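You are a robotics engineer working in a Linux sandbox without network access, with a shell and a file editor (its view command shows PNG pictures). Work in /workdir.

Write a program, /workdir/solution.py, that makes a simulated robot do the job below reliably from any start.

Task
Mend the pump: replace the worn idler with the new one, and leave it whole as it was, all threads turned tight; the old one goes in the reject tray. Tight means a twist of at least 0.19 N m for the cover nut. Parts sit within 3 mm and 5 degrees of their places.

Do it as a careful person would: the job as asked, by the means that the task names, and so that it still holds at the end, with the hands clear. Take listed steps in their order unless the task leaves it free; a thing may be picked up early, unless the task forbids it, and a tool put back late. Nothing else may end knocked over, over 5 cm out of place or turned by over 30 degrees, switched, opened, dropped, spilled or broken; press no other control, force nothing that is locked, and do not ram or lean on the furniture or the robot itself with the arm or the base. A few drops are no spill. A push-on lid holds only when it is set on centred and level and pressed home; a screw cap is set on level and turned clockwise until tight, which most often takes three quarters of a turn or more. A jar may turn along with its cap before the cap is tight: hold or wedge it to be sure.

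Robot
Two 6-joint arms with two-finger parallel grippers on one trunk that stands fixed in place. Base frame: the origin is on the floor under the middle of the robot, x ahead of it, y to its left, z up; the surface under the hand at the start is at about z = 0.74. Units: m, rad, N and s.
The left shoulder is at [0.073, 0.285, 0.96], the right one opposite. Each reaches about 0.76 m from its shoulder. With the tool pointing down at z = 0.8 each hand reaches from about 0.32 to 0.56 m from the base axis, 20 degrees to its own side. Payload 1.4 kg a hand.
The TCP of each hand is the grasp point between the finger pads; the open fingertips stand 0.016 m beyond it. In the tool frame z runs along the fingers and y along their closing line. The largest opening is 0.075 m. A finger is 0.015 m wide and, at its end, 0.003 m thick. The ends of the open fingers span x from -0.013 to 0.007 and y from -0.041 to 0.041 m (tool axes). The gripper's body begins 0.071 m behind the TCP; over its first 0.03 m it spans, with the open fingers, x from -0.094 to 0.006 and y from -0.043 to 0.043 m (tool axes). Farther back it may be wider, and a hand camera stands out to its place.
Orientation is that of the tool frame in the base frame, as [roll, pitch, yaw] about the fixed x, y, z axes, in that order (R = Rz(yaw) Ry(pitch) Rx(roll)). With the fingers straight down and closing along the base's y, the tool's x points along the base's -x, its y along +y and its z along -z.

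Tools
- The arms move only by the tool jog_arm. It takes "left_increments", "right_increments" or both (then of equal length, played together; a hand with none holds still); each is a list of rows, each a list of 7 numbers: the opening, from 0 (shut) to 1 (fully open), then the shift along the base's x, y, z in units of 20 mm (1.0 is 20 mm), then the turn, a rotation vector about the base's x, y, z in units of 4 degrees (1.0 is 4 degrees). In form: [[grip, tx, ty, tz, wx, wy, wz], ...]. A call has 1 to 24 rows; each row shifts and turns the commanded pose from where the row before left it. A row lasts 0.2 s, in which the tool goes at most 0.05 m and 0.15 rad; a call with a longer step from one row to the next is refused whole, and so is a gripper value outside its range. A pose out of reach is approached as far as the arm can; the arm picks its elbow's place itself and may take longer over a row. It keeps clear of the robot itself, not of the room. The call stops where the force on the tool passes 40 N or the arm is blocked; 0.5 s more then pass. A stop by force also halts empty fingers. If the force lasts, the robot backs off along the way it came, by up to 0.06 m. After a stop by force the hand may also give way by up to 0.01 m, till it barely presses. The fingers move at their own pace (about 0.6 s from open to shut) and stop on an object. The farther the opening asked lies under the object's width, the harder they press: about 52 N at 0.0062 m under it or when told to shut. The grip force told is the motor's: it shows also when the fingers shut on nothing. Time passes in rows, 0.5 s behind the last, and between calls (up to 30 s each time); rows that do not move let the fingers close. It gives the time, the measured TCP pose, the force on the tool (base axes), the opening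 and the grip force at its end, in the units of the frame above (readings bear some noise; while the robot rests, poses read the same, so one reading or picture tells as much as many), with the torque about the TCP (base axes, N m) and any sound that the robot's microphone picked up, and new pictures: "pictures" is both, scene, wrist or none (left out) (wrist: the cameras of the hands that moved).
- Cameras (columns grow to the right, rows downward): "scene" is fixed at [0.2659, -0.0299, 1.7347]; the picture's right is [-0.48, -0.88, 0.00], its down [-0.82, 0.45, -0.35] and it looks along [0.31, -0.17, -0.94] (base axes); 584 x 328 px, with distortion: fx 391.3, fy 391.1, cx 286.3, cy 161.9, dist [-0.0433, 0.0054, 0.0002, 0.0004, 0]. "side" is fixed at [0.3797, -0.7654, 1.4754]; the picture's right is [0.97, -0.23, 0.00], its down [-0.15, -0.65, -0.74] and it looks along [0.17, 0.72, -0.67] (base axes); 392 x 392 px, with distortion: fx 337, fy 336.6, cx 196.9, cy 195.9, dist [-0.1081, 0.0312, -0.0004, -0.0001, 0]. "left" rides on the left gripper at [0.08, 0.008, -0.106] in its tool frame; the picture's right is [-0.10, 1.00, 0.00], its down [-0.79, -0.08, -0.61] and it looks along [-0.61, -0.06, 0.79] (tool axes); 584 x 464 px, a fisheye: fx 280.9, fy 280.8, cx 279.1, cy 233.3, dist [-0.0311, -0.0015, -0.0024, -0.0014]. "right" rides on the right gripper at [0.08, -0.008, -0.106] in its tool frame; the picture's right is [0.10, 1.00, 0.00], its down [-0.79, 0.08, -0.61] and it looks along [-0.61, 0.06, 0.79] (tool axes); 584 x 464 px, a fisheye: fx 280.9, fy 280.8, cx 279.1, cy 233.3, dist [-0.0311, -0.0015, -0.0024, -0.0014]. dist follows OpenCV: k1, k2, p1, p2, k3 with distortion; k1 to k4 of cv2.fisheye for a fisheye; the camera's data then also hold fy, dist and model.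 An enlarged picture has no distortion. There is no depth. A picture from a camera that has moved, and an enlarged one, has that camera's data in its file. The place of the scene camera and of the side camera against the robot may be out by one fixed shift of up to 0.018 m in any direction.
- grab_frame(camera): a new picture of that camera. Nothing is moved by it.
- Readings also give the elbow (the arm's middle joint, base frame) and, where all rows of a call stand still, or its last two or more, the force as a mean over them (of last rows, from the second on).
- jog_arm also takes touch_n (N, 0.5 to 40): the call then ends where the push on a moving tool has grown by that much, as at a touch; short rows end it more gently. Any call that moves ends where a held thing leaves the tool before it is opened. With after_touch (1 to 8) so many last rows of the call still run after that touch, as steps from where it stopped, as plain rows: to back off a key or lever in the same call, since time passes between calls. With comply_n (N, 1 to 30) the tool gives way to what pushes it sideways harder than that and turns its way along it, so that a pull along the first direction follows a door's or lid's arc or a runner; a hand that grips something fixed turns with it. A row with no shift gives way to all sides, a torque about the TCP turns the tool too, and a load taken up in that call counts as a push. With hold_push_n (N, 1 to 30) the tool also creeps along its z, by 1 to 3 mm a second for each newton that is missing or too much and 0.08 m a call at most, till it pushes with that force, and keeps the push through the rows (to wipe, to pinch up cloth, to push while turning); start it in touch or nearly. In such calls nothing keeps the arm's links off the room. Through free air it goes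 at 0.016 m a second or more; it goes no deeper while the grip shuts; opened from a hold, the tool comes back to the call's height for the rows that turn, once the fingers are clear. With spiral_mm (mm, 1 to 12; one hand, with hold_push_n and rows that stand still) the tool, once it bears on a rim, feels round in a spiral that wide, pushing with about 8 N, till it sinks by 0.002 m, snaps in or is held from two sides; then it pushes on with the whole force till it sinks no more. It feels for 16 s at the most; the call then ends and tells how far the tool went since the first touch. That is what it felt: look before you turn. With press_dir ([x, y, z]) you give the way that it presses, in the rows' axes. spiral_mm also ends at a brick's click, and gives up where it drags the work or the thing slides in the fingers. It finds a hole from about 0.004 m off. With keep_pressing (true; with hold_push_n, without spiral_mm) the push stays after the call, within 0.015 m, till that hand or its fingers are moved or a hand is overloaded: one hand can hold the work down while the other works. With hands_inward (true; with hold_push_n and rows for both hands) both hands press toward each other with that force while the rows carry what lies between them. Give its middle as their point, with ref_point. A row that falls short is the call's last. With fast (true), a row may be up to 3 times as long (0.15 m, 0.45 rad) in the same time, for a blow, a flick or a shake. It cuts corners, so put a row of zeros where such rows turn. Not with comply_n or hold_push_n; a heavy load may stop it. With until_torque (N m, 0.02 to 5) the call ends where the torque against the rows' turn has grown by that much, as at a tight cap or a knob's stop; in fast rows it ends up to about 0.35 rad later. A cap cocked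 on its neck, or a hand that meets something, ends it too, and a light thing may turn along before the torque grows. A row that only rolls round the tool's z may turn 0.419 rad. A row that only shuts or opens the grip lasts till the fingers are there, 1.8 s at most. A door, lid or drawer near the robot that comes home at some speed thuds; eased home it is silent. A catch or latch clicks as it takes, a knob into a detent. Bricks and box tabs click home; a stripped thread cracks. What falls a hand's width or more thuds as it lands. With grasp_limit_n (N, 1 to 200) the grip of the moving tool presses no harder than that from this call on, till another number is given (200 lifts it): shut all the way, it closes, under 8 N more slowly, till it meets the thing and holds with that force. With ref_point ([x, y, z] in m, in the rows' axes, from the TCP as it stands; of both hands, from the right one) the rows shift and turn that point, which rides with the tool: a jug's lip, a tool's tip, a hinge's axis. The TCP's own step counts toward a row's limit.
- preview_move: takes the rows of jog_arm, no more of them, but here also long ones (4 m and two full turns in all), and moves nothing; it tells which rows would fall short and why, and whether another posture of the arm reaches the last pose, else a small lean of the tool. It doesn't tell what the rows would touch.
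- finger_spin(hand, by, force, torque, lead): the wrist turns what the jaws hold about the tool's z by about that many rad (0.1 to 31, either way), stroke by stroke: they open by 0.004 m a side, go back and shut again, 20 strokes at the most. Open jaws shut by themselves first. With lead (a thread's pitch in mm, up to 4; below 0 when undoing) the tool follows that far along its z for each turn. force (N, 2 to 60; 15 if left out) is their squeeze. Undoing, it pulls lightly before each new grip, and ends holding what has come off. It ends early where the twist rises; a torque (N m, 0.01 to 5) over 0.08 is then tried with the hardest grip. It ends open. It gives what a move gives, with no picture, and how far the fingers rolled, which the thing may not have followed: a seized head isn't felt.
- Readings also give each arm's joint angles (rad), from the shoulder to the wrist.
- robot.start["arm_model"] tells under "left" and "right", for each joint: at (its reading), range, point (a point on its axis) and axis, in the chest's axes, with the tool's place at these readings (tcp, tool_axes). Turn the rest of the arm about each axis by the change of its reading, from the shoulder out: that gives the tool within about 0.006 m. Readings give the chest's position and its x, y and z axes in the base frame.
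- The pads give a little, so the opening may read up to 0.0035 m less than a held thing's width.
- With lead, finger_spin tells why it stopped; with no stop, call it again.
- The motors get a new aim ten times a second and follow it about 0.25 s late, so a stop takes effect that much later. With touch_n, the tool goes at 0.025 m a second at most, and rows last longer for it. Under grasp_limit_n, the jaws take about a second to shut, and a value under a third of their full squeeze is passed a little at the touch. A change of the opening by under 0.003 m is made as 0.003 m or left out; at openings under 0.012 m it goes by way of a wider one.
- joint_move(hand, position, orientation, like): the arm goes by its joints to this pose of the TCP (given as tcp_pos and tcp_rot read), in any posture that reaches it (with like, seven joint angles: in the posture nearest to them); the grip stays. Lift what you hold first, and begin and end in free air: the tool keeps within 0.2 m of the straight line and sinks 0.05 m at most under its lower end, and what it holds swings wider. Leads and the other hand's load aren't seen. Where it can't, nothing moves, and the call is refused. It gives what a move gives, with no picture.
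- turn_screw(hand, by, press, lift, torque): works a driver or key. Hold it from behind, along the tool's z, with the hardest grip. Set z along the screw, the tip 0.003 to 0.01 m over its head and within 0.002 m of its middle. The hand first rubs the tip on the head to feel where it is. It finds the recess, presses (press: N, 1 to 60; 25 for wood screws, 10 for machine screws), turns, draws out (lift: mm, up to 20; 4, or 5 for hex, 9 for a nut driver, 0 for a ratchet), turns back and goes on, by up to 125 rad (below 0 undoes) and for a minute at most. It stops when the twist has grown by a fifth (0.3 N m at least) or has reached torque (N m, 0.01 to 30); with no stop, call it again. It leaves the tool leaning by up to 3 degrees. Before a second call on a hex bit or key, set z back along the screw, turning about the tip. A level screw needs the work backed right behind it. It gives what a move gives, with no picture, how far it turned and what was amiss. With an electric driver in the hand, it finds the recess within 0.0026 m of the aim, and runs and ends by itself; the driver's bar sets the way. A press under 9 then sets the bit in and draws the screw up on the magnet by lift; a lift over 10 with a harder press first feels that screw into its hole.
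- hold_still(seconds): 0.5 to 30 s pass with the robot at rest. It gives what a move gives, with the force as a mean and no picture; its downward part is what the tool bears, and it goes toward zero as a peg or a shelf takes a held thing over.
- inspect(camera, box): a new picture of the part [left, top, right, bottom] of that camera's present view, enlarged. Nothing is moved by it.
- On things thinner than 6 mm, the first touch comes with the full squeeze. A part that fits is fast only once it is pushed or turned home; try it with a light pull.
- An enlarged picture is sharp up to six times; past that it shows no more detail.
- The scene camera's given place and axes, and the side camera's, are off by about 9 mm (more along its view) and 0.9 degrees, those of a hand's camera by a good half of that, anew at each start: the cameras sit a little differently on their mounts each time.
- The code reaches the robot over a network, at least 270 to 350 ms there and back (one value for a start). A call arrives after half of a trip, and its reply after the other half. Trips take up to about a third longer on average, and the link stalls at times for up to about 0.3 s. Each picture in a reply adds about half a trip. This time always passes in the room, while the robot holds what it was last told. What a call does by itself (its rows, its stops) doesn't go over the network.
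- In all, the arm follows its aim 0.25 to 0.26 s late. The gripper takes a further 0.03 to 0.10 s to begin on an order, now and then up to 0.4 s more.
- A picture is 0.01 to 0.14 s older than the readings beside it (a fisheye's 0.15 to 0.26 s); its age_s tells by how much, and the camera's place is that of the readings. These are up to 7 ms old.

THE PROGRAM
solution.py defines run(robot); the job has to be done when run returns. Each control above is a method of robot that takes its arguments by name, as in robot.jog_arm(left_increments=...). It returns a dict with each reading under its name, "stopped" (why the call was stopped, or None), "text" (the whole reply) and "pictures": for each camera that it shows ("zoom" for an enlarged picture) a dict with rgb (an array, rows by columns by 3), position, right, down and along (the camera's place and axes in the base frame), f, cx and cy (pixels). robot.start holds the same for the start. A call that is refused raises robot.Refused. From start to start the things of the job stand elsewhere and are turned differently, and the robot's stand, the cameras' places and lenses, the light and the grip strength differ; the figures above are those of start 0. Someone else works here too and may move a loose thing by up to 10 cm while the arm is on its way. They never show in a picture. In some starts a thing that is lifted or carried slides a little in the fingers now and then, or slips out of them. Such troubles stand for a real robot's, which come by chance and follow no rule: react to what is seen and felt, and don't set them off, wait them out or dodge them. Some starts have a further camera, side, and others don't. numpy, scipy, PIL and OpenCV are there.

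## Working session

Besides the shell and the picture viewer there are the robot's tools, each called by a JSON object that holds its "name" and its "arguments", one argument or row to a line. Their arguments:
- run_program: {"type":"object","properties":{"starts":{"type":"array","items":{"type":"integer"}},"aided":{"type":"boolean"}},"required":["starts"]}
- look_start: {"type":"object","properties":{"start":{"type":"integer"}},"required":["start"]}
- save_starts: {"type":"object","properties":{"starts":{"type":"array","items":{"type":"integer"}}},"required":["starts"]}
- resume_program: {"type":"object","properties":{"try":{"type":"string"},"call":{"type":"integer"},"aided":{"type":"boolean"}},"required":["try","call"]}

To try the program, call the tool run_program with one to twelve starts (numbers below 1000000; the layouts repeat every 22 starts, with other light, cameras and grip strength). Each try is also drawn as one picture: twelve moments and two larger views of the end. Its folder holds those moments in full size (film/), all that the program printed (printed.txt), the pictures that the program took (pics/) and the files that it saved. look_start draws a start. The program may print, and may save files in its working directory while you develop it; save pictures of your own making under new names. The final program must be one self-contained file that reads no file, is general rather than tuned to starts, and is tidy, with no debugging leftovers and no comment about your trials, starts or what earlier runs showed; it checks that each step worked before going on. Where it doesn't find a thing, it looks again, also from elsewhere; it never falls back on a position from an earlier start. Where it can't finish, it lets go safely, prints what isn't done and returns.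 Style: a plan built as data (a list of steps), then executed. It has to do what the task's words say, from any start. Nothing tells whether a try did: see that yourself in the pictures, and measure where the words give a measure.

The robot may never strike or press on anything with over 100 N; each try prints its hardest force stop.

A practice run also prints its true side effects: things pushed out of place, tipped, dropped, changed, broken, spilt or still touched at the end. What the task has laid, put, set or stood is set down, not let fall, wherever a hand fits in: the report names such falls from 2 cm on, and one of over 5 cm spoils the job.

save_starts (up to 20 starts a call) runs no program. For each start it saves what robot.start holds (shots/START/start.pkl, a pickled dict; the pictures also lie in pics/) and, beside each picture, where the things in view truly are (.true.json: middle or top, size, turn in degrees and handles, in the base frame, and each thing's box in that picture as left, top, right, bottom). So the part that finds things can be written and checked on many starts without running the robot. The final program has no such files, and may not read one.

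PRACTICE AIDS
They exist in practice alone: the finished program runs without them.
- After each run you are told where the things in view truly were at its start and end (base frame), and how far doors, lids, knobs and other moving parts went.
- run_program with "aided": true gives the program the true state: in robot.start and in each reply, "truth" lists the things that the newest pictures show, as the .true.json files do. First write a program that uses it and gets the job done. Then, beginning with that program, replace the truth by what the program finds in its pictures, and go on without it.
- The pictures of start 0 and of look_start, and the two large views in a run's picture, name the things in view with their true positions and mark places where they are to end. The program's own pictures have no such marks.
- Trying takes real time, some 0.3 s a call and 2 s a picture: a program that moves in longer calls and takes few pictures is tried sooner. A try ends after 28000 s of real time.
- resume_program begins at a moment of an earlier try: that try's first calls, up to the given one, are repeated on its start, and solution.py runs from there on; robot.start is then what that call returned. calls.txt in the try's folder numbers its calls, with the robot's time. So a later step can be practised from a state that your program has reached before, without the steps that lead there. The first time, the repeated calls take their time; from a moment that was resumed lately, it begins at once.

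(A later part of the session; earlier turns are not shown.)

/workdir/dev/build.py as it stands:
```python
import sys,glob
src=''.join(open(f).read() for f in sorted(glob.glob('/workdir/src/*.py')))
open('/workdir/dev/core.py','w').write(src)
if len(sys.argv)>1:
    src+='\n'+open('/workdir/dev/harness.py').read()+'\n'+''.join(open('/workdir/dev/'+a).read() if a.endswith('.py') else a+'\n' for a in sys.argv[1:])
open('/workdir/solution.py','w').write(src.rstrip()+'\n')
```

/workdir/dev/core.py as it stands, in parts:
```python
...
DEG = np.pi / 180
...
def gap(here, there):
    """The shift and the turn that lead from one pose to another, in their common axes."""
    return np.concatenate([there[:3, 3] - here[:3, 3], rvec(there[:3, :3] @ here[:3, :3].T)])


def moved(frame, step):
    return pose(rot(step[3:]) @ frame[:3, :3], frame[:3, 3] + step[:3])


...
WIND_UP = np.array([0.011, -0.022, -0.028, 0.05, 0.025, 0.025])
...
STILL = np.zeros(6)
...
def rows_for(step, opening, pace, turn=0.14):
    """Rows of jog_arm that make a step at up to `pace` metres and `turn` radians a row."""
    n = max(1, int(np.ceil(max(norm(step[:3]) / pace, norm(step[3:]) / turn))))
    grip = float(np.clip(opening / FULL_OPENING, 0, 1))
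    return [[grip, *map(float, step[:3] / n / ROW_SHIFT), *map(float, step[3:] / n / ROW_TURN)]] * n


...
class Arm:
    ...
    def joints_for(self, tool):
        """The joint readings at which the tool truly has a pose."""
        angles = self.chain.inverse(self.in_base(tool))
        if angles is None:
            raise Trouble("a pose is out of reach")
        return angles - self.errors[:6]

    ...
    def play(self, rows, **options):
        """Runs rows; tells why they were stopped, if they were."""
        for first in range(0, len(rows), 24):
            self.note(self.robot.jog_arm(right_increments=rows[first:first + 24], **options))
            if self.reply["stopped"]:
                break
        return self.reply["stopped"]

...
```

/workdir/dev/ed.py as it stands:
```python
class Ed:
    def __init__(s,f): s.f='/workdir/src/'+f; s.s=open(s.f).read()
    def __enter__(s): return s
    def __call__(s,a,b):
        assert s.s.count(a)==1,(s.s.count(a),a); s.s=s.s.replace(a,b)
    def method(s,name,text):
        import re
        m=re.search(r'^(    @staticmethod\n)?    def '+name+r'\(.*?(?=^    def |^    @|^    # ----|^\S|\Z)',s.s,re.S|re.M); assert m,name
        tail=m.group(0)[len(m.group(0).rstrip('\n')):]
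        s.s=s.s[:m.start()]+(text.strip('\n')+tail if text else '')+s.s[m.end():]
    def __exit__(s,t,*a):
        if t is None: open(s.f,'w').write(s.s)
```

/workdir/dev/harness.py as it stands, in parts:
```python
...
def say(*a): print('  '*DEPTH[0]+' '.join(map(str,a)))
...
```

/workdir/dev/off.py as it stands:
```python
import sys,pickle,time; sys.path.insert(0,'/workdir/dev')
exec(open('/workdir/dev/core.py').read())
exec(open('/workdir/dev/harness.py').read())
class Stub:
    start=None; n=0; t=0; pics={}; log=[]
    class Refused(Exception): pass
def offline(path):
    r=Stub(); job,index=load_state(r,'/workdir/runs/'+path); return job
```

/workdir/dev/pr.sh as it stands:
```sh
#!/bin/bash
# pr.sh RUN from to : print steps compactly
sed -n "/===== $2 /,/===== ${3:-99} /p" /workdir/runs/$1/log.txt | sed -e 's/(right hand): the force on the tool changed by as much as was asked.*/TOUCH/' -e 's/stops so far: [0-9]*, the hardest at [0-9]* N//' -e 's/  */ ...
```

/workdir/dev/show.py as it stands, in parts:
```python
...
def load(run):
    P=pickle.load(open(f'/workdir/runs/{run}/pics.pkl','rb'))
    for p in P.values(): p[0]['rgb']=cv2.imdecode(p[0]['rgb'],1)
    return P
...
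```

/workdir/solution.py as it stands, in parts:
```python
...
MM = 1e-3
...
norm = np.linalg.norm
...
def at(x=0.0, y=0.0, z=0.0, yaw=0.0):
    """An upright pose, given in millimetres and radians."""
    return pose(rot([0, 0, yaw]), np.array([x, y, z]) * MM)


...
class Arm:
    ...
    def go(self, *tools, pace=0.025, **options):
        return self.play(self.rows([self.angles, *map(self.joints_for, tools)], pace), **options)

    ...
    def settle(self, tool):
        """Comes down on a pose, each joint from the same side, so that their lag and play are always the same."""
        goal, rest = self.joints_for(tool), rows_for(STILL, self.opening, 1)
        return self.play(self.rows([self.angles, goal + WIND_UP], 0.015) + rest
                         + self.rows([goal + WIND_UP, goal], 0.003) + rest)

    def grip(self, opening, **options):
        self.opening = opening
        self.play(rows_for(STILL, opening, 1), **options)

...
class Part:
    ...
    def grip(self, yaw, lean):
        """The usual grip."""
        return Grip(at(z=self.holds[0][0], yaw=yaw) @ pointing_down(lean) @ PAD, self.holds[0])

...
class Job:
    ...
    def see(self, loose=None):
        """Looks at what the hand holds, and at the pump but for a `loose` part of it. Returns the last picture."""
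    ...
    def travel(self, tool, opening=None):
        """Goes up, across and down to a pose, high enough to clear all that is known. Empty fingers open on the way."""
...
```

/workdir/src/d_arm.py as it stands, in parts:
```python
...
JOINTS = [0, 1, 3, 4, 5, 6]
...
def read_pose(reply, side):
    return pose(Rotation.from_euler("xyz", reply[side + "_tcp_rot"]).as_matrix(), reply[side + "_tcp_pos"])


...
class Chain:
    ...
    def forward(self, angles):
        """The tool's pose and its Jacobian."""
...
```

```bash
cd /workdir && W=190 dev/pr.sh 027_start3 13 14 | head -150
```

```text
===== 13 start_on_stud ('second nut',) #589 t0 cpu0
ASTRAY second nut state 589
> find(second nut) #589 t0
  > overlook([ -26.98 -129.53 200.98] yaw-76.4 lean3.0) #589 t0
    see #592 0.86/722 jump [-0.93 1.11 1.27] r[ 0.1 0.31 -0.05] tool [ -29. -130.39 201.52] yaw-75.8 lean3.4
  = overlook([ -26.98 -129.53 200.98] yaw-76.4 lean3.0) -> .
  > hunt(second nut, .) #593 t1113.2
    any_way_up #594 [-52. 64. 10.5] 0.89/181 like 0.78 [-52.39 11.4 63.88] r[-24.85 63.71 0.11] tilt68
  = hunt(second nut, .) -> True
FOUND 594 [-52.39 11.4 63.88] r[-24.85 63.71 0.11] tilt68 base [ 543.57 -201.21 804.37]
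TRUTH [('cover nut', [0.535, -0.207, 0.807], 68), ('cover nut', [0.52, -0.308, 0.812], 0)]
> fetch(second nut, .) #594 t1113.2
  > park(second nut) #594 t1113.2
    = any_grip(second nut) -> None
    > nudge(second nut) #594 t1113.2
      any_way_up #597 [-43.3 14.96 67.74] 0.83/144 like 0.65 [-51.54 13.27 64.89] r[-24.51 64.05 0.32] tilt69
      examine #597 second nut True 0.80/139 guess [-52.39 11.4 63.88] -> [-51.54 13.27 64.89] r[-24.51 64.05 0.32] tilt69
      > steer(second nut, ., 0.0030) #597 t1124.9
        examine #599 second nut True 0.84/143 guess [-51.54 13.27 64.89] -> [-51.62 13.24 64.62] r[-24.54 63.94 0.36] tilt68
      > steer(second nut, ., 0.0012) #599 t1129.8
        any_way_up #601 [-42.52 16.77 68.47] 0.00/0 like 0.00 
        examine #601 second nut True 0.77/119 guess [-51.62 13.24 64.62] -> [-52.52 13.26 63.33] r[-24.49 63.41 0.46] tilt68
      #603 {'touch_n': 10} t1140.5 F[5.7, -1.1, 0.7] M[-0.01, 0.01, 0.02] w0.0 g40.8 
Setback: the second nut had to be pushed clear.
ASTRAY second nut state 604
> find(second nut) #604 t1142.7
  > overlook([ -45.54 -133.96 202.89] yaw-73.5 lean2.8) #604 t1142.7
    see #607 0.87/715 jump [1.57 1.02 0.58] r[-0.28 0.03 -0.07] tool [ -45.87 -137. 207.4 ] yaw-73.3 lean3.6
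  = overlook([ -45.54 -133.96 202.89] yaw-73.5 lean2.8) -> .
  > hunt(second nut, .) #608 t1146.9
    any_way_up #609 [-98. -24. 10.5] 0.78/154 like 0.63 [-89.15 -21.06 10.24] r[ 34.44 -58.77 -1.09] tilt68
  = hunt(second nut, .) -> True
FOUND 609 [-89.15 -21.06 10.24] r[ 40.48 -54.96 -11.64] tilt68 base [ 502.24 -144.86 749.26]
TRUTH [('cover nut', [0.496, -0.152, 0.751], 68), ('cover nut', [0.52, -0.308, 0.812], 0)]
> fetch(second nut, .) #609 t1146.9
  > park(second nut) #609 t1146.9
    = any_grip(second nut) -> grip w25 o45 [ 3.24 4.67 24.85] yaw-124.7 lean35.1
    > take(second nut, grip w25 o45 [ 3.24 4.67 24.85] yaw-124.7 lean35.1) #609 t1146.9
      examine #612 second nut True 0.77/106 guess [-89.15 -21.06 10.24] -> [-91.11 -19.92 9.68] r[ 39.29 -52.53 -11.43] tilt65
      > steer(second nut, ., 0.0030) #612 t1158.0
        examine #614 second nut True 0.73/85 guess [-91.11 -19.92 9.68] -> [-89.72 -19.75 10.39] r[ 41.1 -53.75 -10.88] tilt68
        any_way_up #616 [-98.02 -24.78 14.4 ] 0.00/0 like 0.00 
        examine #616 second nut True 0.77/89 guess [-89.72 -19.75 10.39] -> [-90.28 -20.06 12.39] r[ 42.83 -55.96 -10.74] tilt70
      > steer(second nut, ., 0.0012) #616 t1165.0
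        examine #618 second nut True 0.88/102 guess [-90.28 -20.06 12.39] -> [-87.74 -20.57 10.11] r[ 40.13 -58.43 -13.29] tilt71
        examine #620 second nut True 0.84/98 guess [-87.74 -20.57 10.11] -> [-87.16 -21.37 10.14] r[ 39.18 -59.1 -14.12] tilt71
        examine #622 second nut True 0.83/96 guess [-87.16 -21.37 10.14] -> [-86.94 -22.07 10.36] r[ 38.51 -60.24 -14.91] tilt71
      #624 {'grasp_limit_n': 60} t1180.3 F[2.8, 2.0, 2.2] M[0.02, -0.02, -0.06] w0.0252 g53.1 
    > lift() #624 t1180.3
      #625 {'touch_n': 25} t1181.9 F[0.0, 0.2, -2.3] M[-0.01, -0.02, 0.01] w0.0252 g52.8 
    = choose_goal(.) -> [ 35. -130. 0.] r[ 0. 0. -30.] tilt0
    > set_down([ 35. -130. 0.] r[ 0. 0. -30.] tilt0) #625 t1181.9
      #628 {'touch_n': 6} t1191.3 F[-2.2, -1.2, 4.5] M[-0.08, 0.01, 0.03] w0.0252 g53.1 
      #629 {'touch_n': 6} t1193.3 F[1.6, 0.3, 1.1] M[0.05, -0.03, -0.01] w0.0249 g52.8 stopped in row 6 TOUCH
      examine #632 second nut True 1.00/116 1.00/116 guess [ 29.79 -135.66 1.48] -> [ 29.05 -134.58 1.88] r[ 0. 0. -30.65] tilt0
  = grip_for(second nut, .) -> grip w25 o45 [ 2.01 -3.49 23.43] yaw-60.0 lean10.0
  > take(second nut, grip w25 o45 [ 2.01 -3.49 23.43] yaw-60.0 lean10.0) #632 t1196.3
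    examine #635 second nut True 0.89/157 0.90/158 guess [ 29.05 -134.58 1.88] -> [ 29.33 -130.98 1.17] r[ 0. 0. -30.65] tilt0
    > steer(second nut, ., 0.0030) #635 t1201.7
      examine #637 second nut True 0.88/155 0.89/157 guess [ 29.33 -130.98 1.17] -> [ 29.78 -131.56 0.91] r[ 0. 0. -30.65] tilt0
    > steer(second nut, ., 0.0012) #637 t1204.9
      examine #639 second nut True 0.85/152 0.85/153 guess [ 29.78 -131.56 0.91] -> [ 30.08 -131.9 0.81] r[ 0. 0. -30.65] tilt0
    #641 {'grasp_limit_n': 60} t1211.2 F[-2.3, 0.4, 0.7] M[-0.01, 0.0, -0.03] w0.0246 g53.0 
  > lift() #641 t1211.2
    #642 {'touch_n': 25} t1212.8 F[0.2, -0.6, -1.8] M[0.0, -0.01, 0.02] w0.0246 g52.9 
= stroke(second nut, .) -> (0.1763,-0.8094,0.5868)
> insert([-58. 0. 62.3] r[ 0. 0. 93.55] tilt0) #642 t1212.8
  see #646 0.90/137 0.92/753 jump [0.13 2.28 0.01] r[ 0.92 0. -0.04] carried [-54.39 -0.58 81.65] r[-0.62 -2.33 93.51] tilt2 hand [ 0.28 -0.06 23.74]
  > steer(second nut, ., 0.0006) #646 t1220.2
    see #649 0.86/131 0.89/736 jump [-1.74 -0.54 0.04] r[ 0.13 -0.02 0.29] carried [-62.6 0.52 69.06] r[ 0.41 -0.59 93.84] tilt1 hand [ 0.41 -0.1 23.61]
    see #652 0.88/134 0.87/705 jump [-0.42 -0.22 -0.15] r[-0.1 0.18 0.23] carried [-56.7 0.28 66.19] r[ 0.23 0.44 93.64] tilt0 hand [ 0.35 -0.14 23.68]
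    see #655 0.88/134 0.89/732 jump [-0.01 -0.1 -0.06] r[-0.01 0.02 0.21] carried [-57.02 -0.74 69.65] r[ 0.05 -0.12 93.76] tilt0 hand [ 0.39 -0.14 23.63]
    see #658 0.88/133 0.89/723 jump [ 0.27 0.05 -0.21] r[0.01 0.11 0.1 ] carried [-56.84 0.97 68.32] r[ 0.05 -0.02 93.81] tilt0 hand [ 0.42 -0.15 23.62]
    see #661 0.88/133 0.88/712 jump [-0.22 0.27 -1.08] r[0.02 0.22 0.15] carried [-58.32 -0.03 64.57] r[ 0.03 0.28 93.45] tilt0 hand [ 0.34 -0.14 23.73]
    see #664 0.87/132 0.87/716 jump [-0.38 -0.33 0.02] r[0.04 0.07 0.22] carried [-59.21 1.4 67.39] r[-0.08 -3.28 93.89] tilt3 hand [ 1.18 -0.24 23.75]
    see #667 0.88/135 0.88/725 jump [-0.2 0.26 0.01] r[0. 0.11 0.12] carried [-56.98 -0.06 68.06] r[-0.46 -0.36 93.6 ] tilt1 hand [ 1.4 -0.14 23.52]
  #668 {'touch_n': 7} t1254.7 F[-2.2, -0.2, 0.6] M[-0.02, -0.02, -0.02] w0.0246 g52.7 stopped in row 4 TOUCH
  see #670 0.90/138 0.88/712 jump [-0.13 0.15 -0.55] r[-0.03 0.06 0.06] carried [-57.37 0.31 62.7 ] r[ 0.02 -0.63 93.72] tilt1 hand [ 1.68 -0.18 25.04]
> comes_off() #672 t1260.4
  #673 {'touch_n': 9} t1262.3 F[4.7, 0.7, 1.2] M[-0.04, 0.07, 0.0] w0.0246 g52.8 stopped in row 4 TOUCH
  see #675 0.84/129 0.89/778 jump [ 0.91 -2.05 -0.28] r[-0.85 -0.1 0.04] carried [-57.52 -0.31 62.62] r[-0.43 -0.28 15.11] tilt1 hand [ 1.58 -0.27 25.09]
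= comes_off() -> False
see #678 0.86/739 jump [ 0.86 -0.94 -0.49] r[-0.15 -0.03 0.06] tool [-54.43 -2.76 107.85] yaw-44.9 lean13.4
= gauge(second nut) -> 0.0061
===== 14 tighten ('first nut',) #678 t1267.0 cpu27
```

```bash
cd /workdir/dev && cat > g3.py <<'E'
from off import *
run=sys.argv[1]; job=offline(sys.argv[2]); ch=job.arm.chain
L=pickle.load(open(f'/workdir/runs/{run}/log.pkl','rb')); prev=None; was=False; R=[]
for n,name,k,r in L:
    if name!='jog_arm' or 'right_increments' not in k: continue
    rows=np.array(k['right_increments']); P=read_pose(r,'right'); q=np.array(r['right_joint angles'])[JOINTS]
    zero=(abs(rows[:,1:]).sum(1)==0); is_settle=zero.sum()==2 and zero[-1] and len(rows)>5
    if prev is not None and is_settle:
        C=prev
        for row in rows: C=moved(C,np.r_[row[1:4]*.02,row[4:]*4*DEG])
        e=gap(C,P); J=ch.forward(q)[1]; dq=np.linalg.solve(J,e)
        if was: R.append(np.r_[e[:3]*1e3,dq*1e3])
        if len(sys.argv)>3 and int(sys.argv[3])<=n<=int(sys.argv[4]): print(n,len(rows),'rep' if was else 'first','cmd',gap(prev,C)[:3]*1e3,'err',e[:3]*1e3,'dq mrad',dq*1e3, 'w',r['right_gripper_width'])
    prev=P; was=is_settle
R=np.array(R); print(len(R),'rms',np.sqrt((R**2).mean(0)),'median abs',np.median(abs(R),0))
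E
python3 g3.py 027_start3 027_start3/state_678.pkl 595 720; grep -n "def settle" -A8 ../src_v17/d_arm.py; grep -n WIND_UP ../src_v17/*.py | head -3; for s in 3 7 13 4; do python3 g3.py 017_start$s 027_start3/state_678.pkl; done
```

```text
598 10 first cmd [  4.5    2.8  -10.72] err [2.4  0.6  1.42] dq mrad [  2.29   6.79 -18.93   4.37   5.    -2.33] w 0.0
600 10 rep cmd [ -2.19  -0.43 -30.58] err [-1.11  1.03 -0.52] dq mrad [  4.45  10.96 -18.63  16.98   7.29   4.33] w 0.0
613 10 first cmd [  2.49   1.18 -11.79] err [ 2.61 -1.98  0.49] dq mrad [  1.93  -9.    19.18 -17.64  24.66  22.8 ] w 0.0451
615 11 rep cmd [-3.74  0.77 -0.57] err [-1.16  0.53 -0.03] dq mrad [  0.33  11.09 -20.87  21.43  -5.15   2.69] w 0.0451
617 10 rep cmd [ -2.85  -2.2  -27.18] err [ 2.25 -0.3   0.68] dq mrad [-2.45 -1.72 -0.46 -7.08  1.27 -2.14] w 0.0451
619 11 rep cmd [-0.94 -1.01 -3.04] err [-2.16 -0.09 -0.36] dq mrad [  2.09 -10.61  22.93 -12.69  -0.14  -6.64] w 0.0451
621 11 rep cmd [ 2.11 -0.85  0.85] err [-0.51  0.25 -0.35] dq mrad [ 0.34 -0.79  2.66 -0.45 -1.87  4.24] w 0.0451
636 8 first cmd [  8.45  -0.74 -14.58] err [ 1.05 -1.26  1.18] dq mrad [ 5.76 -2.59 -1.31  0.31 21.27  7.07] w 0.0448
638 8 rep cmd [ -1.53   1.22 -23.46] err [ 0.43 -0.42 -0.54] dq mrad [-1.75  2.09 -0.7  -2.17 -1.55 -3.35] w 0.0448
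647 9 first cmd [  2.8    3.95 -13.62] err [0.5  2.65 0.62] dq mrad [ 6.42 -0.79 -0.95 -4.3   2.94  8.44] w 0.0246
650 10 rep cmd [-0.35 -4.97 -1.34] err [ 0.55 -1.53 -1.26] dq mrad [-4.33 -0.19  5.19 -6.57 -2.47 -1.26] w 0.0246
653 10 rep cmd [-0.78  1.18  1.69] err [-0.72 -0.58  1.61] dq mrad [-1.24 -7.71  7.78 -1.02 -0.95 -3.03] w 0.0246
656 10 rep cmd [ 0.91  0.4  -0.55] err [ 0.89 -0.4  -0.55] dq mrad [ -0.53   6.78 -10.24   5.52   2.43  -3.2 ] w 0.0246
659 10 rep cmd [-0.96  1.02 -1.24] err [-0.04  0.08 -1.76] dq mrad [ 0.24  3.2   1.13 -3.56 -0.2   3.63] w 0.0246
662 10 rep cmd [-0.01  0.56  2.39] err [ 0.91  1.24 -0.59] dq mrad [ 1.54  4.01 -5.31 -0.57 -1.23 -1.56] w 0.0246
665 10 rep cmd [-0.6  -1.78 -0.07] err [-0.4  -1.02  0.57] dq mrad [-0.37 -6.87 10.67 -6.24  3.89  3.17] w 0.0246
682 9 first cmd [  4.38   3.61 -17.76] err [-0.28  1.19  0.26] dq mrad [ 4.01 -2.27  3.31 -0.88  3.85 -3.2 ] w 0.0448
684 10 rep cmd [-0.53 -2.56 -0.51] err [ 0.03  0.46 -0.09] dq mrad [-0.33  3.24 -5.65  4.82 -3.59  0.28] w 0.0448
686 9 rep cmd [  0.14  -0.38 -21.24] err [-0.24  0.58  0.24] dq mrad [  2.69  -7.27  12.39 -10.27   3.8    0.24] w 0.0448
688 10 rep cmd [ 0.58 -1.19 -0.33] err [ 0.12 -0.01 -0.37] dq mrad [ -1.94   6.36 -10.32   8.79  -5.18  -1.25] w 0.0448
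21 rms [ 1.05  0.63  0.79  1.88  6.   10.82  8.7   3.08  2.86] median abs [0.55 0.4  0.54 0.91 4.38 7.78 6.57 1.87 2.5 ]
190:    def settle(self, tool, **options):
191-        """Comes down on a pose, always from the same side, so that the joints' lag and play are always the same."""
192-        above = self.joints_for(raised(tool, 8 * MM))
193-        rows = (self.rows([self.angles, above + WIND_UP], 0.015) + self.rows([above + WIND_UP, above], 0.004)
194-                + self.rows([above, self.joints_for(tool)], 0.003))
195-        return self.play(rows + rows_for(STILL, self.opening, 1), **options)
196-
197-    def grip(self, opening, **options):
198-        self.opening = opening
../src_v17/d_arm.py:6:WIND_UP = np.array([0.011, 0, 0, 0, -0.025, 0.025])
../src_v17/d_arm.py:193:        rows = (self.rows([self.angles, above + WIND_UP], 0.015) + self.rows([above + WIND_UP, above], 0.004)
0 rms nan median abs nan
0 rms nan median abs nan
0 rms nan median abs nan
0 rms nan median abs nan/workdir/dev/g3.py:15: RuntimeWarning: Mean of empty slice.
  R=np.array(R); print(len(R),'rms',np.sqrt((R**2).mean(0)),'median abs',np.median(abs(R),0))
numpy/_core/_methods.py:144: RuntimeWarning: invalid value encountered in scalar divide
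  ret = ret.dtype.type(ret / rcount)
numpy/_core/fromnumeric.py:3860: RuntimeWarning: Mean of empty slice.
  return _methods._mean(a, axis=axis, dtype=dtype,
/workdir/dev/g3.py:15: RuntimeWarning: Mean of empty slice.
  R=np.array(R); print(len(R),'rms',np.sqrt((R**2).mean(0)),'median abs',np.median(abs(R),0))
numpy/_core/_methods.py:144: RuntimeWarning: invalid value encountered in scalar divide
  ret = ret.dtype.type(ret / rcount)
numpy/_core/fromnumeric.py:3860: RuntimeWarning: Mean of empty slice.
  return _methods._mean(a, axis=axis, dtype=dtype,
/workdir/dev/g3.py:15: RuntimeWarning: Mean of empty slice.
  R=np.array(R); print(len(R),'rms',np.sqrt((R**2).mean(0)),'median abs',np.median(abs(R),0))
numpy/_core/_methods.py:144: RuntimeWarning: invalid value encountered in scalar divide
  ret = ret.dtype.type(ret / rcount)
numpy/_core/fromnumeric.py:3860: RuntimeWarning: Mean of empty slice.
  return _methods._mean(a, axis=axis, dtype=dtype,
/workdir/dev/g3.py:15: RuntimeWarning: Mean of empty slice.
  R=np.array(R); print(len(R),'rms',np.sqrt((R**2).mean(0)),'median abs',np.median(abs(R),0))
numpy/_core/_methods.py:144: RuntimeWarning: invalid value encountered in scalar divide
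  ret = ret.dtype.type(ret / rcount)
numpy/_core/fromnumeric.py:3860: RuntimeWarning: Mean of empty slice.
  return _methods._mean(a, axis=axis, dtype=dtype,
```

```bash
cd /workdir/dev && sed -i 's/is_settle=zero.sum()==2 and zero\[-1\] and len(rows)>5/is_settle=zero.sum()==(1 if run.startswith("017") else 2) and zero[-1] and len(rows)>5/' g3.py && for s in 3 7 13 4 5 10 14; do python3 g3.py 017_start$s 027_start3/state_678.pkl; done; for r in 026_start1 023_start12; do python3 g3.py $r 027_start3/state_678.pkl; done; python3 - <<'E'
import pickle,numpy as np
np.set_printoptions(precision=2,suppress=True,linewidth=200)
L=pickle.load(open('/workdir/runs/027_start3/log.pkl','rb'))
for n,name,k,r in L:
    if n in(653,):
        print(np.array(k['right_increments'])[:,1:]*[20,20,20,4,4,4]); print(r['text'])
    if 646<n<668 and name=='jog_arm': print(n,r['time_s'],r['right_joint angles'],r['right_tcp_pos'],r['right_tcp_rot'],r['right_force'])
E
```

```text
63 rms [1.06 0.62 1.66 1.81 3.74 8.26 6.21 2.44 2.76] median abs [0.65 0.49 1.03 1.42 2.79 4.31 3.95 1.64 1.9 ]
38 rms [0.77 0.55 1.41 2.07 2.66 7.57 5.65 3.04 3.12] median abs [0.59 0.39 1.09 1.59 1.78 5.23 4.39 2.27 2.4 ]
50 rms [1.34 0.95 1.82 2.2  3.38 7.37 4.24 2.81 3.26] median abs [0.68 0.51 0.86 1.43 2.27 4.   3.05 1.62 2.33]
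58 rms [ 0.82  0.58  1.23  1.69  4.83 10.91  8.59  3.16  3.39] median abs [0.54 0.32 0.74 0.91 3.14 6.43 6.32 2.2  1.9 ]
60 rms [0.63 0.47 1.24 1.33 3.01 6.84 6.09 2.75 2.57] median abs [0.48 0.3  0.58 0.71 1.68 4.81 4.08 2.36 1.87]
46 rms [1.   0.76 1.22 1.87 3.78 6.44 6.6  3.59 4.84] median abs [0.74 0.47 0.67 0.91 2.03 4.17 3.74 1.71 2.47]
53 rms [0.98 0.86 1.84 1.81 3.62 9.3  7.41 2.53 2.86] median abs [0.5  0.55 1.01 1.26 2.93 5.29 3.68 1.51 1.79]
12 rms [1.11 0.5  0.71 2.38 4.01 7.02 5.58 4.34 2.75] median abs [0.77 0.35 0.43 1.88 2.48 4.55 5.11 3.   1.85]
2 rms [0.63 0.91 0.32 0.31 1.97 2.51 3.74 6.22 0.64] median abs [0.59 0.87 0.31 0.31 1.68 2.19 3.12 6.02 0.51]
647 1224.5 [0.267, 0.951, 0.0, 1.007, 1.279, 1.419, -1.936] [0.5238, -0.1897, 0.831] [3.103, 0.177, -0.949] [-0.6, 1.3, 0.7]
650 1229.0 [0.25, 0.965, 0.0, 0.993, 1.295, 1.41, -1.95] [0.524, -0.1962, 0.8284] [3.096, 0.188, -0.957] [-0.8, 0.8, 0.2]
[[-1.75  0.52  9.71 -0.99 -0.15 -0.29]
 [-1.75  0.52  9.71 -0.99 -0.15 -0.29]
 [ 0.    0.    0.    0.    0.    0.  ]
 [ 0.45  0.02 -2.96  0.26  0.04  0.1 ]
 [ 0.45  0.02 -2.96  0.26  0.04  0.1 ]
 [ 0.45  0.02 -2.96  0.26  0.04  0.1 ]
 [ 0.45  0.02 -2.96  0.26  0.04  0.1 ]
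 [ 0.45  0.02 -2.96  0.26  0.04  0.1 ]
 [ 0.45  0.02 -2.96  0.26  0.04  0.1 ]
 [ 0.    0.    0.    0.    0.    0.  ]]
time_s: 1233.5
left_tcp_pos: [0.2742, 0.3301, 0.996]
left_tcp_rot: [3.136, 0.012, 3.141]
left_force: [0.4, 0.7, -0.4]
left_moment: [0.01, -0.03, 0.01]
left_gripper_width: 0.075
left_gripper_force: 0.0
left_joint angles: [-0.115, -0.056, 0.0, 1.815, 1.37, 1.574, -0.113]
left_elbow: [0.0651, 0.301, 1.2238]
right_tcp_pos: [0.5225, -0.1956, 0.8317]
right_tcp_rot: [3.095, 0.182, -0.955]
right_force: [-1.0, 0.1, 0.4]
right_moment: [-0.02, 0.02, -0.01]
right_gripper_width: 0.0246
right_gripper_force: 53.0
right_joint angles: [0.255, 0.953, 0.0, 1.004, 1.295, 1.419, -1.946]
right_elbow: [0.2879, -0.2411, 1.1131]
right joints allow a turn about the tool's z of: [0.873, 0.0]
chest position: [0.0, 0.0, 0.96]
chest axes: [[1.0, 0.0, 0.0], [0.0, 1.0, 0.0], [0.0, 0.0, 1.0]]
653 1233.5 [0.255, 0.953, 0.0, 1.004, 1.295, 1.419, -1.946] [0.5225, -0.1956, 0.8317] [3.095, 0.182, -0.955] [-1.0, 0.1, 0.4]
656 1238.0 [0.253, 0.963, 0.0, 0.986, 1.302, 1.417, -1.95] [0.5243, -0.1956, 0.8306] [3.094, 0.183, -0.953] [-1.2, 0.3, 1.4]
659 1242.5 [0.255, 0.967, 0.0, 0.993, 1.295, 1.415, -1.941] [0.5233, -0.1945, 0.8276] [3.091, 0.185, -0.96] [0.3, -0.6, -0.3]
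662 1247.0 [0.258, 0.963, 0.0, 0.99, 1.295, 1.415, -1.944] [0.5242, -0.1927, 0.8294] [3.096, 0.183, -0.951] [0.1, 0.7, 0.4]
665 1251.5 [0.239, 0.995, 0.0, 0.93, 1.354, 1.377, -1.963] [0.5232, -0.1955, 0.8299] [3.086, 0.23, -0.96] [0.0, -0.3, 0.8]
```

```bash
cd /workdir && cat > dev/e7.py <<'E'
def EXPERIMENT(job):
    arm=job.arm; rng=np.random.default_rng(1); nut=job.parts['first nut']
    for base in (at(58,0,25+56)@nut.grip(-1.2,10*DEG).tool, at(-58,0,25+56)@nut.grip(0.3,10*DEG).tool):
        job.travel(base); job.see()
        for trial in range(6):
            aim=moved(base,np.r_[rng.normal(size=3)*1.5*MM,0,0,0]); row=[]
            arm.settle(aim); job.see(); gain=(1,.6)[trial%2]
            for k in range(5):
                step=gap(arm.tool,aim); row.append(f'{step[:3]*1e3} {norm(step[3:])/DEG:.1f}')
                if k<4: arm.go(moved(arm.tool,gain*step),pace=0.003); job.see()
            say('NOTE',gain,' | '.join(row))
E
sed -i 's/\[:170\]/[:200]/' dev/harness.py; python3 dev/build.py "RESUME='017_start4/state_$(ls runs/017_start4 | grep state_ | sed 's/state_//;s/.pkl//' | sort -n | sed -n 4p).pkl'" e7.py; tail -14 solution.py | head -2; ls runs/017_start4 | grep state_ | sort -t_ -k2 -n | tr '\n' ' '
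```

```text
    pickle.dump(robot.pics,open('pics.pkl','wb')); pickle.dump(robot.log,open('log.pkl','wb'))

state_1.pkl state_5.pkl state_16.pkl state_31.pkl state_114.pkl state_120.pkl state_294.pkl state_300.pkl state_316.pkl state_338.pkl state_362.pkl state_364.pkl state_393.pkl state_396.pkl state_429.pkl state_475.pkl state_514.pkl state_608.pkl state_792.pkl state_794.pkl state_818.pkl state_819.pkl 
```

{"name": "resume_program", "arguments": {
  "try": "runs/017_start4",
  "call": 31,
  "aided": true
}}

```text
start 4: the program ran to its end; ended at 247 s after 126 calls; force stops 0; side effects: none; picture: runs/028_start4/film.png
truly, at the start (base frame, m): idler middle [0.368, -0.348, 0.76], turned -43.0 degrees; pump cover middle [0.47, -0.1, 0.792], turned -90.0 degrees; pump pulley middle [0.47, -0.082, 0.83], turned -90.0 degrees; cover nut middle [0.47, -0.042, 0.806], turned -90.0 degrees; cover nut middle [0.47, -0.158, 0.806], turned -90.0 degrees; worn idler middle [0.471, -0.119, 0.784], turned 75.0 degrees; pump scrap top [0.495, 0.17, 0.744], turned -87.0 degrees; reject tray middle [0.495, 0.17, 0.754], turned -87.0 degrees; safety goggles middle [0.625, -0.36, 0.777], turned -102.0 degrees
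truly, at the end (base frame, m): driving gear middle [0.47, -0.082, 0.801], turned -90.0 degrees; idler middle [0.368, -0.348, 0.76], turned -43.0 degrees; pump cover middle [0.47, -0.1, 0.792], turned -90.0 degrees; pump pulley middle [0.33, -0.106, 0.748], turned -89.0 degrees; cover nut middle [0.47, -0.042, 0.806], turned -90.0 degrees; cover nut middle [0.47, -0.158, 0.806], turned -90.0 degrees; worn idler middle [0.471, -0.119, 0.784], turned 75.0 degrees; pump scrap top [0.495, 0.17, 0.744], turned -87.0 degrees; reject tray middle [0.495, 0.17, 0.754], turned -87.0 degrees; rubber mallet middle [0.655, 0.23, 0.769], turned -86.0 degrees; safety goggles middle [0.625, -0.36, 0.777], turned -102.0 degrees; leaflet middle [0.845, -0.071, 0.873], turned -93.0 degrees
NOTE 1 [ 2.12  2.76 -2.43] 0.6 | [1.05 0.81 1.7 ] 0.5 | [1.27 0.21 1.95] 0.5 | [ 0.56 -2.43  0.15] 0.5 | [-0.66  1.18  2.97] 0.4
NOTE 0.6 [-1.52  2.77 -4.37] 1.3 | [-0.84  1.61 -0.82] 0.7 | [-0.62 -0.58  0.18] 0.2 | [-0.59 -0.54  0.28] 0.2 | [-0.51 -0.78  0.3 ] 0.2
NOTE 1 [1.01 0.22 1.25] 0.6 | [0.7  1.27 4.62] 0.5 | [-0.46 -2.98  1.7 ] 0.4 | [-0.84 -1.85  0.02] 0.4 | [-1.46 -0.15  0.24] 0.2
NOTE 0.6 [ 1.11  3.58 -4.67] 1.0 | [-0.29  2.19 -1.59] 0.2 | [-0.19  1.55  0.22] 0.3 | [ 0.33 -0.42 -0.14] 0.1 | [ 0.46 -0.33  0.22] 0.5
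NOTE 1 [-0.27  0.56 -0.2 ] 0.3 | [-0.33  0.09  2.54] 0.3 | [ 0.13 -2.03  0.92] 0.5 | [-0.23 -0.99  1.33] 0.4 | [ 0.07  0.59 -1.09] 0.6
NOTE 0.6 [0.56 4.   0.21] 1.3 | [0.88 1.54 2.67] 0.6 | [1.06 0.71 2.27] 0.5 | [-0.21  0.29  2.23] 0.4 | [-1.56 -0.07  2.31] 0.4
NOTE 1 [-1.33  5.34  3.09] 1.1 | [ 2.54 -2.32 -0.88] 0.7 | [-1.84  2.79  5.54] 0.9 | [ 2.72 -5.02 -3.85] 1.1 | [-2.06  2.01  3.57] 0.8
NOTE 0.6 [-0.43 -0.9  -4.26] 1.3 | [ 0.41 -1.18 -0.62] 0.8 | [-1.11  1.04  3.51] 0.5 | [-0.33 -0.03  2.58] 0.4 | [-1.42  1.62  4.57] 0.7
NOTE 1 [ 0.4  -1.14 -4.82] 0.7 | [ 1.8  -2.9  -1.16] 0.7 | [-0.15 -0.07  2.6 ] 0.3 | [-0.08 -0.19  1.36] 0.3 | [-1.7   2.18  3.56] 0.9
NOTE 0.6 [ 1.3   0.89 -5.03] 0.4 | [ 1.78 -0.87 -1.25] 0.4 | [ 1.37 -0.26 -0.53] 0.3 | [ 1.54 -1.43 -0.16] 0.3 | [-2.12  2.41  5.08] 0.9
NOTE 1 [-3.05 -0.81 -3.45] 0.6 | [-0.23 -1.75 -0.17] 0.2 | [-1.11 -0.42  2.5 ] 0.2 | [ 0.34 -2.62  0.17] 0.5 | [-0.64  1.74  3.9 ] 0.5
NOTE 0.6 [ 2.06  2.94 -4.34] 0.4 | [ 2.7   1.55 -0.96] 0.3 | [-0.42  1.4   4.69] 0.5 | [ 2.21 -2.73  0.45] 0.7 | [-1.25  2.54  3.71] 0.6
```

```bash
cd /workdir && cat > dev/e7.py <<'E'
def EXPERIMENT(job):
    arm=job.arm; rng=np.random.default_rng(1); nut=job.parts['first nut']; ch=arm.chain
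    rest=rows_for(STILL,arm.opening,1)
    def variant(goal,scale,pace,r0,r1,ease):
        up=goal+scale*WIND_UP
        down=arm.rows([up,goal],pace) if not ease else arm.rows([up,goal+0.25*(up-goal)],pace)+arm.rows([goal+0.25*(up-goal),goal],pace/ease)
        arm.play(arm.rows([arm.angles,up],0.015)+rest*r0+down+rest*r1)
    V={'now':(1,.003,1,1,0),'slow':(1,.0012,1,1,0),'fast':(1,.007,1,1,0),'jump':(1,.02,2,1,0),'double':(2,.005,1,1,0),'rest':(1,.003,1,6,0),'ease':(1,.004,1,1,4),'reverse':(-0.5,.003,1,1,0)}
    for base in (at(58,0,45+56)@nut.grip(-1.2,10*DEG).tool, at(-58,0,45+56)@nut.grip(0.3,10*DEG).tool):
        job.travel(base); job.see()
        for name,v in V.items():
            E=[]
            for k in range(13):
                step=gap(arm.tool,moved(base,np.r_[rng.normal(size=3)*1*MM,0,0,0])); want=moved(arm.tool,step)
                variant(arm.joints_for(want),*v)
                if k: E.append(gap(want,arm.tool))
            E=np.array(E); say('NOTE',name,'rms',np.sqrt((E**2).mean(0))*np.repeat([1e3,1/DEG],3),'mean',E.mean(0)[:3]*1e3)
E
python3 dev/build.py "RESUME='017_start4/state_31.pkl'" e7.py
```

```text
(no output)
```

{"name": "resume_program", "arguments": {
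  "try": "runs/017_start4",
  "call": 31,
  "aided": true
}}

```text
start 4: the program ran to its end; ended at 733 s after 214 calls; force stops 0; side effects: none; picture: runs/029_start4/film.png
truly, at the start (base frame, m): idler middle [0.368, -0.348, 0.76], turned -43.0 degrees; pump cover middle [0.47, -0.1, 0.792], turned -90.0 degrees; pump pulley middle [0.47, -0.082, 0.83], turned -90.0 degrees; cover nut middle [0.47, -0.042, 0.806], turned -90.0 degrees; cover nut middle [0.47, -0.158, 0.806], turned -90.0 degrees; worn idler middle [0.471, -0.119, 0.784], turned 75.0 degrees; pump scrap top [0.495, 0.17, 0.744], turned -87.0 degrees; reject tray middle [0.495, 0.17, 0.754], turned -87.0 degrees; safety goggles middle [0.625, -0.36, 0.777], turned -102.0 degrees
truly, at the end (base frame, m): driving gear middle [0.47, -0.082, 0.801], turned -90.0 degrees; idler middle [0.368, -0.348, 0.76], turned -43.0 degrees; pump cover middle [0.47, -0.1, 0.792], turned -90.0 degrees; pump pulley middle [0.33, -0.106, 0.748], turned -89.0 degrees; cover nut middle [0.47, -0.042, 0.806], turned -90.0 degrees; cover nut middle [0.47, -0.158, 0.806], turned -90.0 degrees; worn idler middle [0.471, -0.119, 0.784], turned 75.0 degrees; pump scrap top [0.495, 0.17, 0.744], turned -87.0 degrees; reject tray middle [0.495, 0.17, 0.754], turned -87.0 degrees; rubber mallet middle [0.655, 0.23, 0.769], turned -86.0 degrees; safety goggles middle [0.625, -0.36, 0.777], turned -102.0 degrees; leaflet middle [0.845, -0.071, 0.873], turned -93.0 degrees
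NOTE now rms [0.72 0.75 1.01 0.17 0.2  0.13] mean [-0.17  0.21 -0.06]
NOTE slow rms [0.56 0.8  1.08 0.22 0.19 0.22] mean [ 0.4   0.16 -0.73]
NOTE fast rms [0.74 0.83 0.9  0.29 0.12 0.13] mean [ 0.03  0.02 -0.47]
NOTE jump rms [0.93 0.89 0.65 0.13 0.19 0.09] mean [-0.09 -0.03 -0.03]
NOTE double rms [0.54 1.14 1.21 0.26 0.2  0.12] mean [-0.1   0.21 -0.38]
NOTE rest rms [0.79 0.79 0.6  0.15 0.15 0.12] mean [-0.54  0.09  0.07]
NOTE ease rms [0.57 0.71 0.6  0.18 0.22 0.11] mean [ 0.1 -0.1 -0.2]
NOTE reverse rms [0.65 0.95 1.33 0.12 0.16 0.24] mean [-0.22  0.13 -0.36]
NOTE now rms [0.77 0.78 0.81 0.24 0.2  0.14] mean [0.02 0.25 0.22]
NOTE slow rms [0.63 1.07 3.04 0.27 0.16 0.15] mean [-0.18 -0.02 -0.34]
NOTE fast rms [0.98 0.72 0.7  0.17 0.2  0.16] mean [-0.12  0.19 -0.07]
NOTE jump rms [0.82 0.78 1.2  0.21 0.14 0.13] mean [-0.25  0.1  -0.34]
NOTE double rms [0.85 0.82 1.11 0.19 0.14 0.15] mean [ 0.03 -0.08 -0.39]
NOTE rest rms [0.91 0.65 1.95 0.2  0.12 0.19] mean [0.09 0.34 0.05]
NOTE ease rms [0.64 0.46 1.65 0.18 0.16 0.1 ] mean [-0.37 -0.01  0.04]
NOTE reverse rms [0.96 0.69 2.61 0.26 0.18 0.23] mean [-0.34  0.13 -0.56]
```

```bash
cd /workdir/dev && cat > x1.py <<'E'
from ed import Ed
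with Ed('d_arm.py') as e:
    e('''        return self.play(self.rows([self.angles, goal + WIND_UP], 0.015) + rest
                         + self.rows([goal + WIND_UP, goal], 0.003) + rest)
''','''        wound, near = goal + WIND_UP, goal + WIND_UP / 4
        return self.play(self.rows([self.angles, wound], 0.015) + rest + self.rows([wound, near], 0.004)
                         + self.rows([near, goal], 0.001) + rest)
''')
with Ed('e_job.py') as e:
    e("step * (0.6 if attempt and miss < 1.5 * MM else 1)","step * (0.5 if attempt > 1 and miss < 2 * MM else 1)")
E
python3 x1.py; cd ..; python3 dev/build.py STOP_AFTER=14 "RESUME='017_start11/state_505.pkl'" "LOST='second nut'"
```

```text
(no output)
```

{"name": "resume_program", "arguments": {
  "try": "runs/017_start11",
  "call": 505,
  "aided": true
}}

```text
start 11: the program ran to its end; ended at 1409 s after 213 calls; force stops 0; side effects: none; picture: runs/030_start11/film.png
truly, at the start (base frame, m): idler middle [0.47, -0.4, 0.76], turned 87.0 degrees; pump cover middle [0.47, -0.2, 0.792], turned -90.0 degrees; pump pulley middle [0.47, -0.182, 0.83], turned -90.0 degrees; cover nut middle [0.47, -0.142, 0.806], turned -90.0 degrees; cover nut middle [0.47, -0.258, 0.806], turned -90.0 degrees; worn idler middle [0.471, -0.219, 0.784], turned 75.0 degrees; pump scrap top [0.495, 0.07, 0.744], turned -87.0 degrees; reject tray middle [0.495, 0.07, 0.754], turned -87.0 degrees; safety goggles middle [0.625, -0.46, 0.777], turned -102.0 degrees
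truly, at the end (base frame, m): driving gear middle [0.47, -0.182, 0.801], turned -90.0 degrees; idler middle [0.47, -0.218, 0.784], turned 14.0 degrees; pump cover middle [0.47, -0.2, 0.792], turned -90.0 degrees; pump pulley middle [0.325, -0.192, 0.748], turned -90.0 degrees; cover nut middle [0.47, -0.142, 0.812], turned 109.0 degrees; cover nut middle [0.47, -0.258, 0.812], turned -72.0 degrees; worn idler middle [0.496, 0.032, 0.764], turned 7.0 degrees; pump scrap top [0.498, 0.074, 0.744], turned -91.0 degrees; reject tray middle [0.498, 0.074, 0.754], turned -91.0 degrees; rubber mallet middle [0.655, 0.13, 0.769], turned -86.0 degrees; safety goggles middle [0.625, -0.46, 0.777], turned -102.0 degrees; leaflet middle [0.855, -0.208, 0.873], turned -93.0 degrees
ASTRAY second nut state 505
FOUND 541 [-185.44    4.48   11.4 ] r[108.83  -9.05   0.29] tilt109 base [469.62 -12.78 747.86]
TRUTH [('cover nut', [0.464, -0.009, 0.752], 68), ('cover nut', [0.47, -0.258, 0.812], 0)]
Setback: the second nut lies otherwise than it seemed.
Setback: the second nut is not where it was.
ASTRAY second nut state 547
FOUND 568 [-195.38  -13.32    2.29] r[ -21.76  -91.27 -138.98] tilt68 base [469.19  -4.24 746.77]
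TRUTH [('cover nut', [0.464, -0.009, 0.752], 68), ('cover nut', [0.47, -0.258, 0.812], 0)]
Setback: the second nut is not between the fingers.
ASTRAY second nut state 584
FOUND 622 [-189.83  -15.45    5.08] r[ -20.06  -92.72 -137.09] tilt69 base [469.07 -10.3  749.03]
TRUTH [('cover nut', [0.463, -0.004, 0.751], 68), ('cover nut', [0.47, -0.258, 0.812], 0)]
Setback: the second nut does not stay where it was put.
ASTRAY second nut state 644
FOUND 649 [-216.07 -100.95    9.95] r[ 67.23 -12.24  18.57] tilt68 base [362.28  17.92 754.59]
TRUTH [('cover nut', [0.361, 0.017, 0.752], 68), ('cover nut', [0.47, -0.258, 0.812], 0)]
Setback: the second nut left the fingers.
ASTRAY second nut state 660
FOUND 665 [-224.54 -107.01    9.87] r[68.74 -1.8  26.4 ] tilt68 base [358.96  23.07 753.41]
TRUTH [('cover nut', [0.355, 0.023, 0.752], 68), ('cover nut', [0.47, -0.258, 0.812], 0)]
FINISHED #718 t1408.8 cpu94
```

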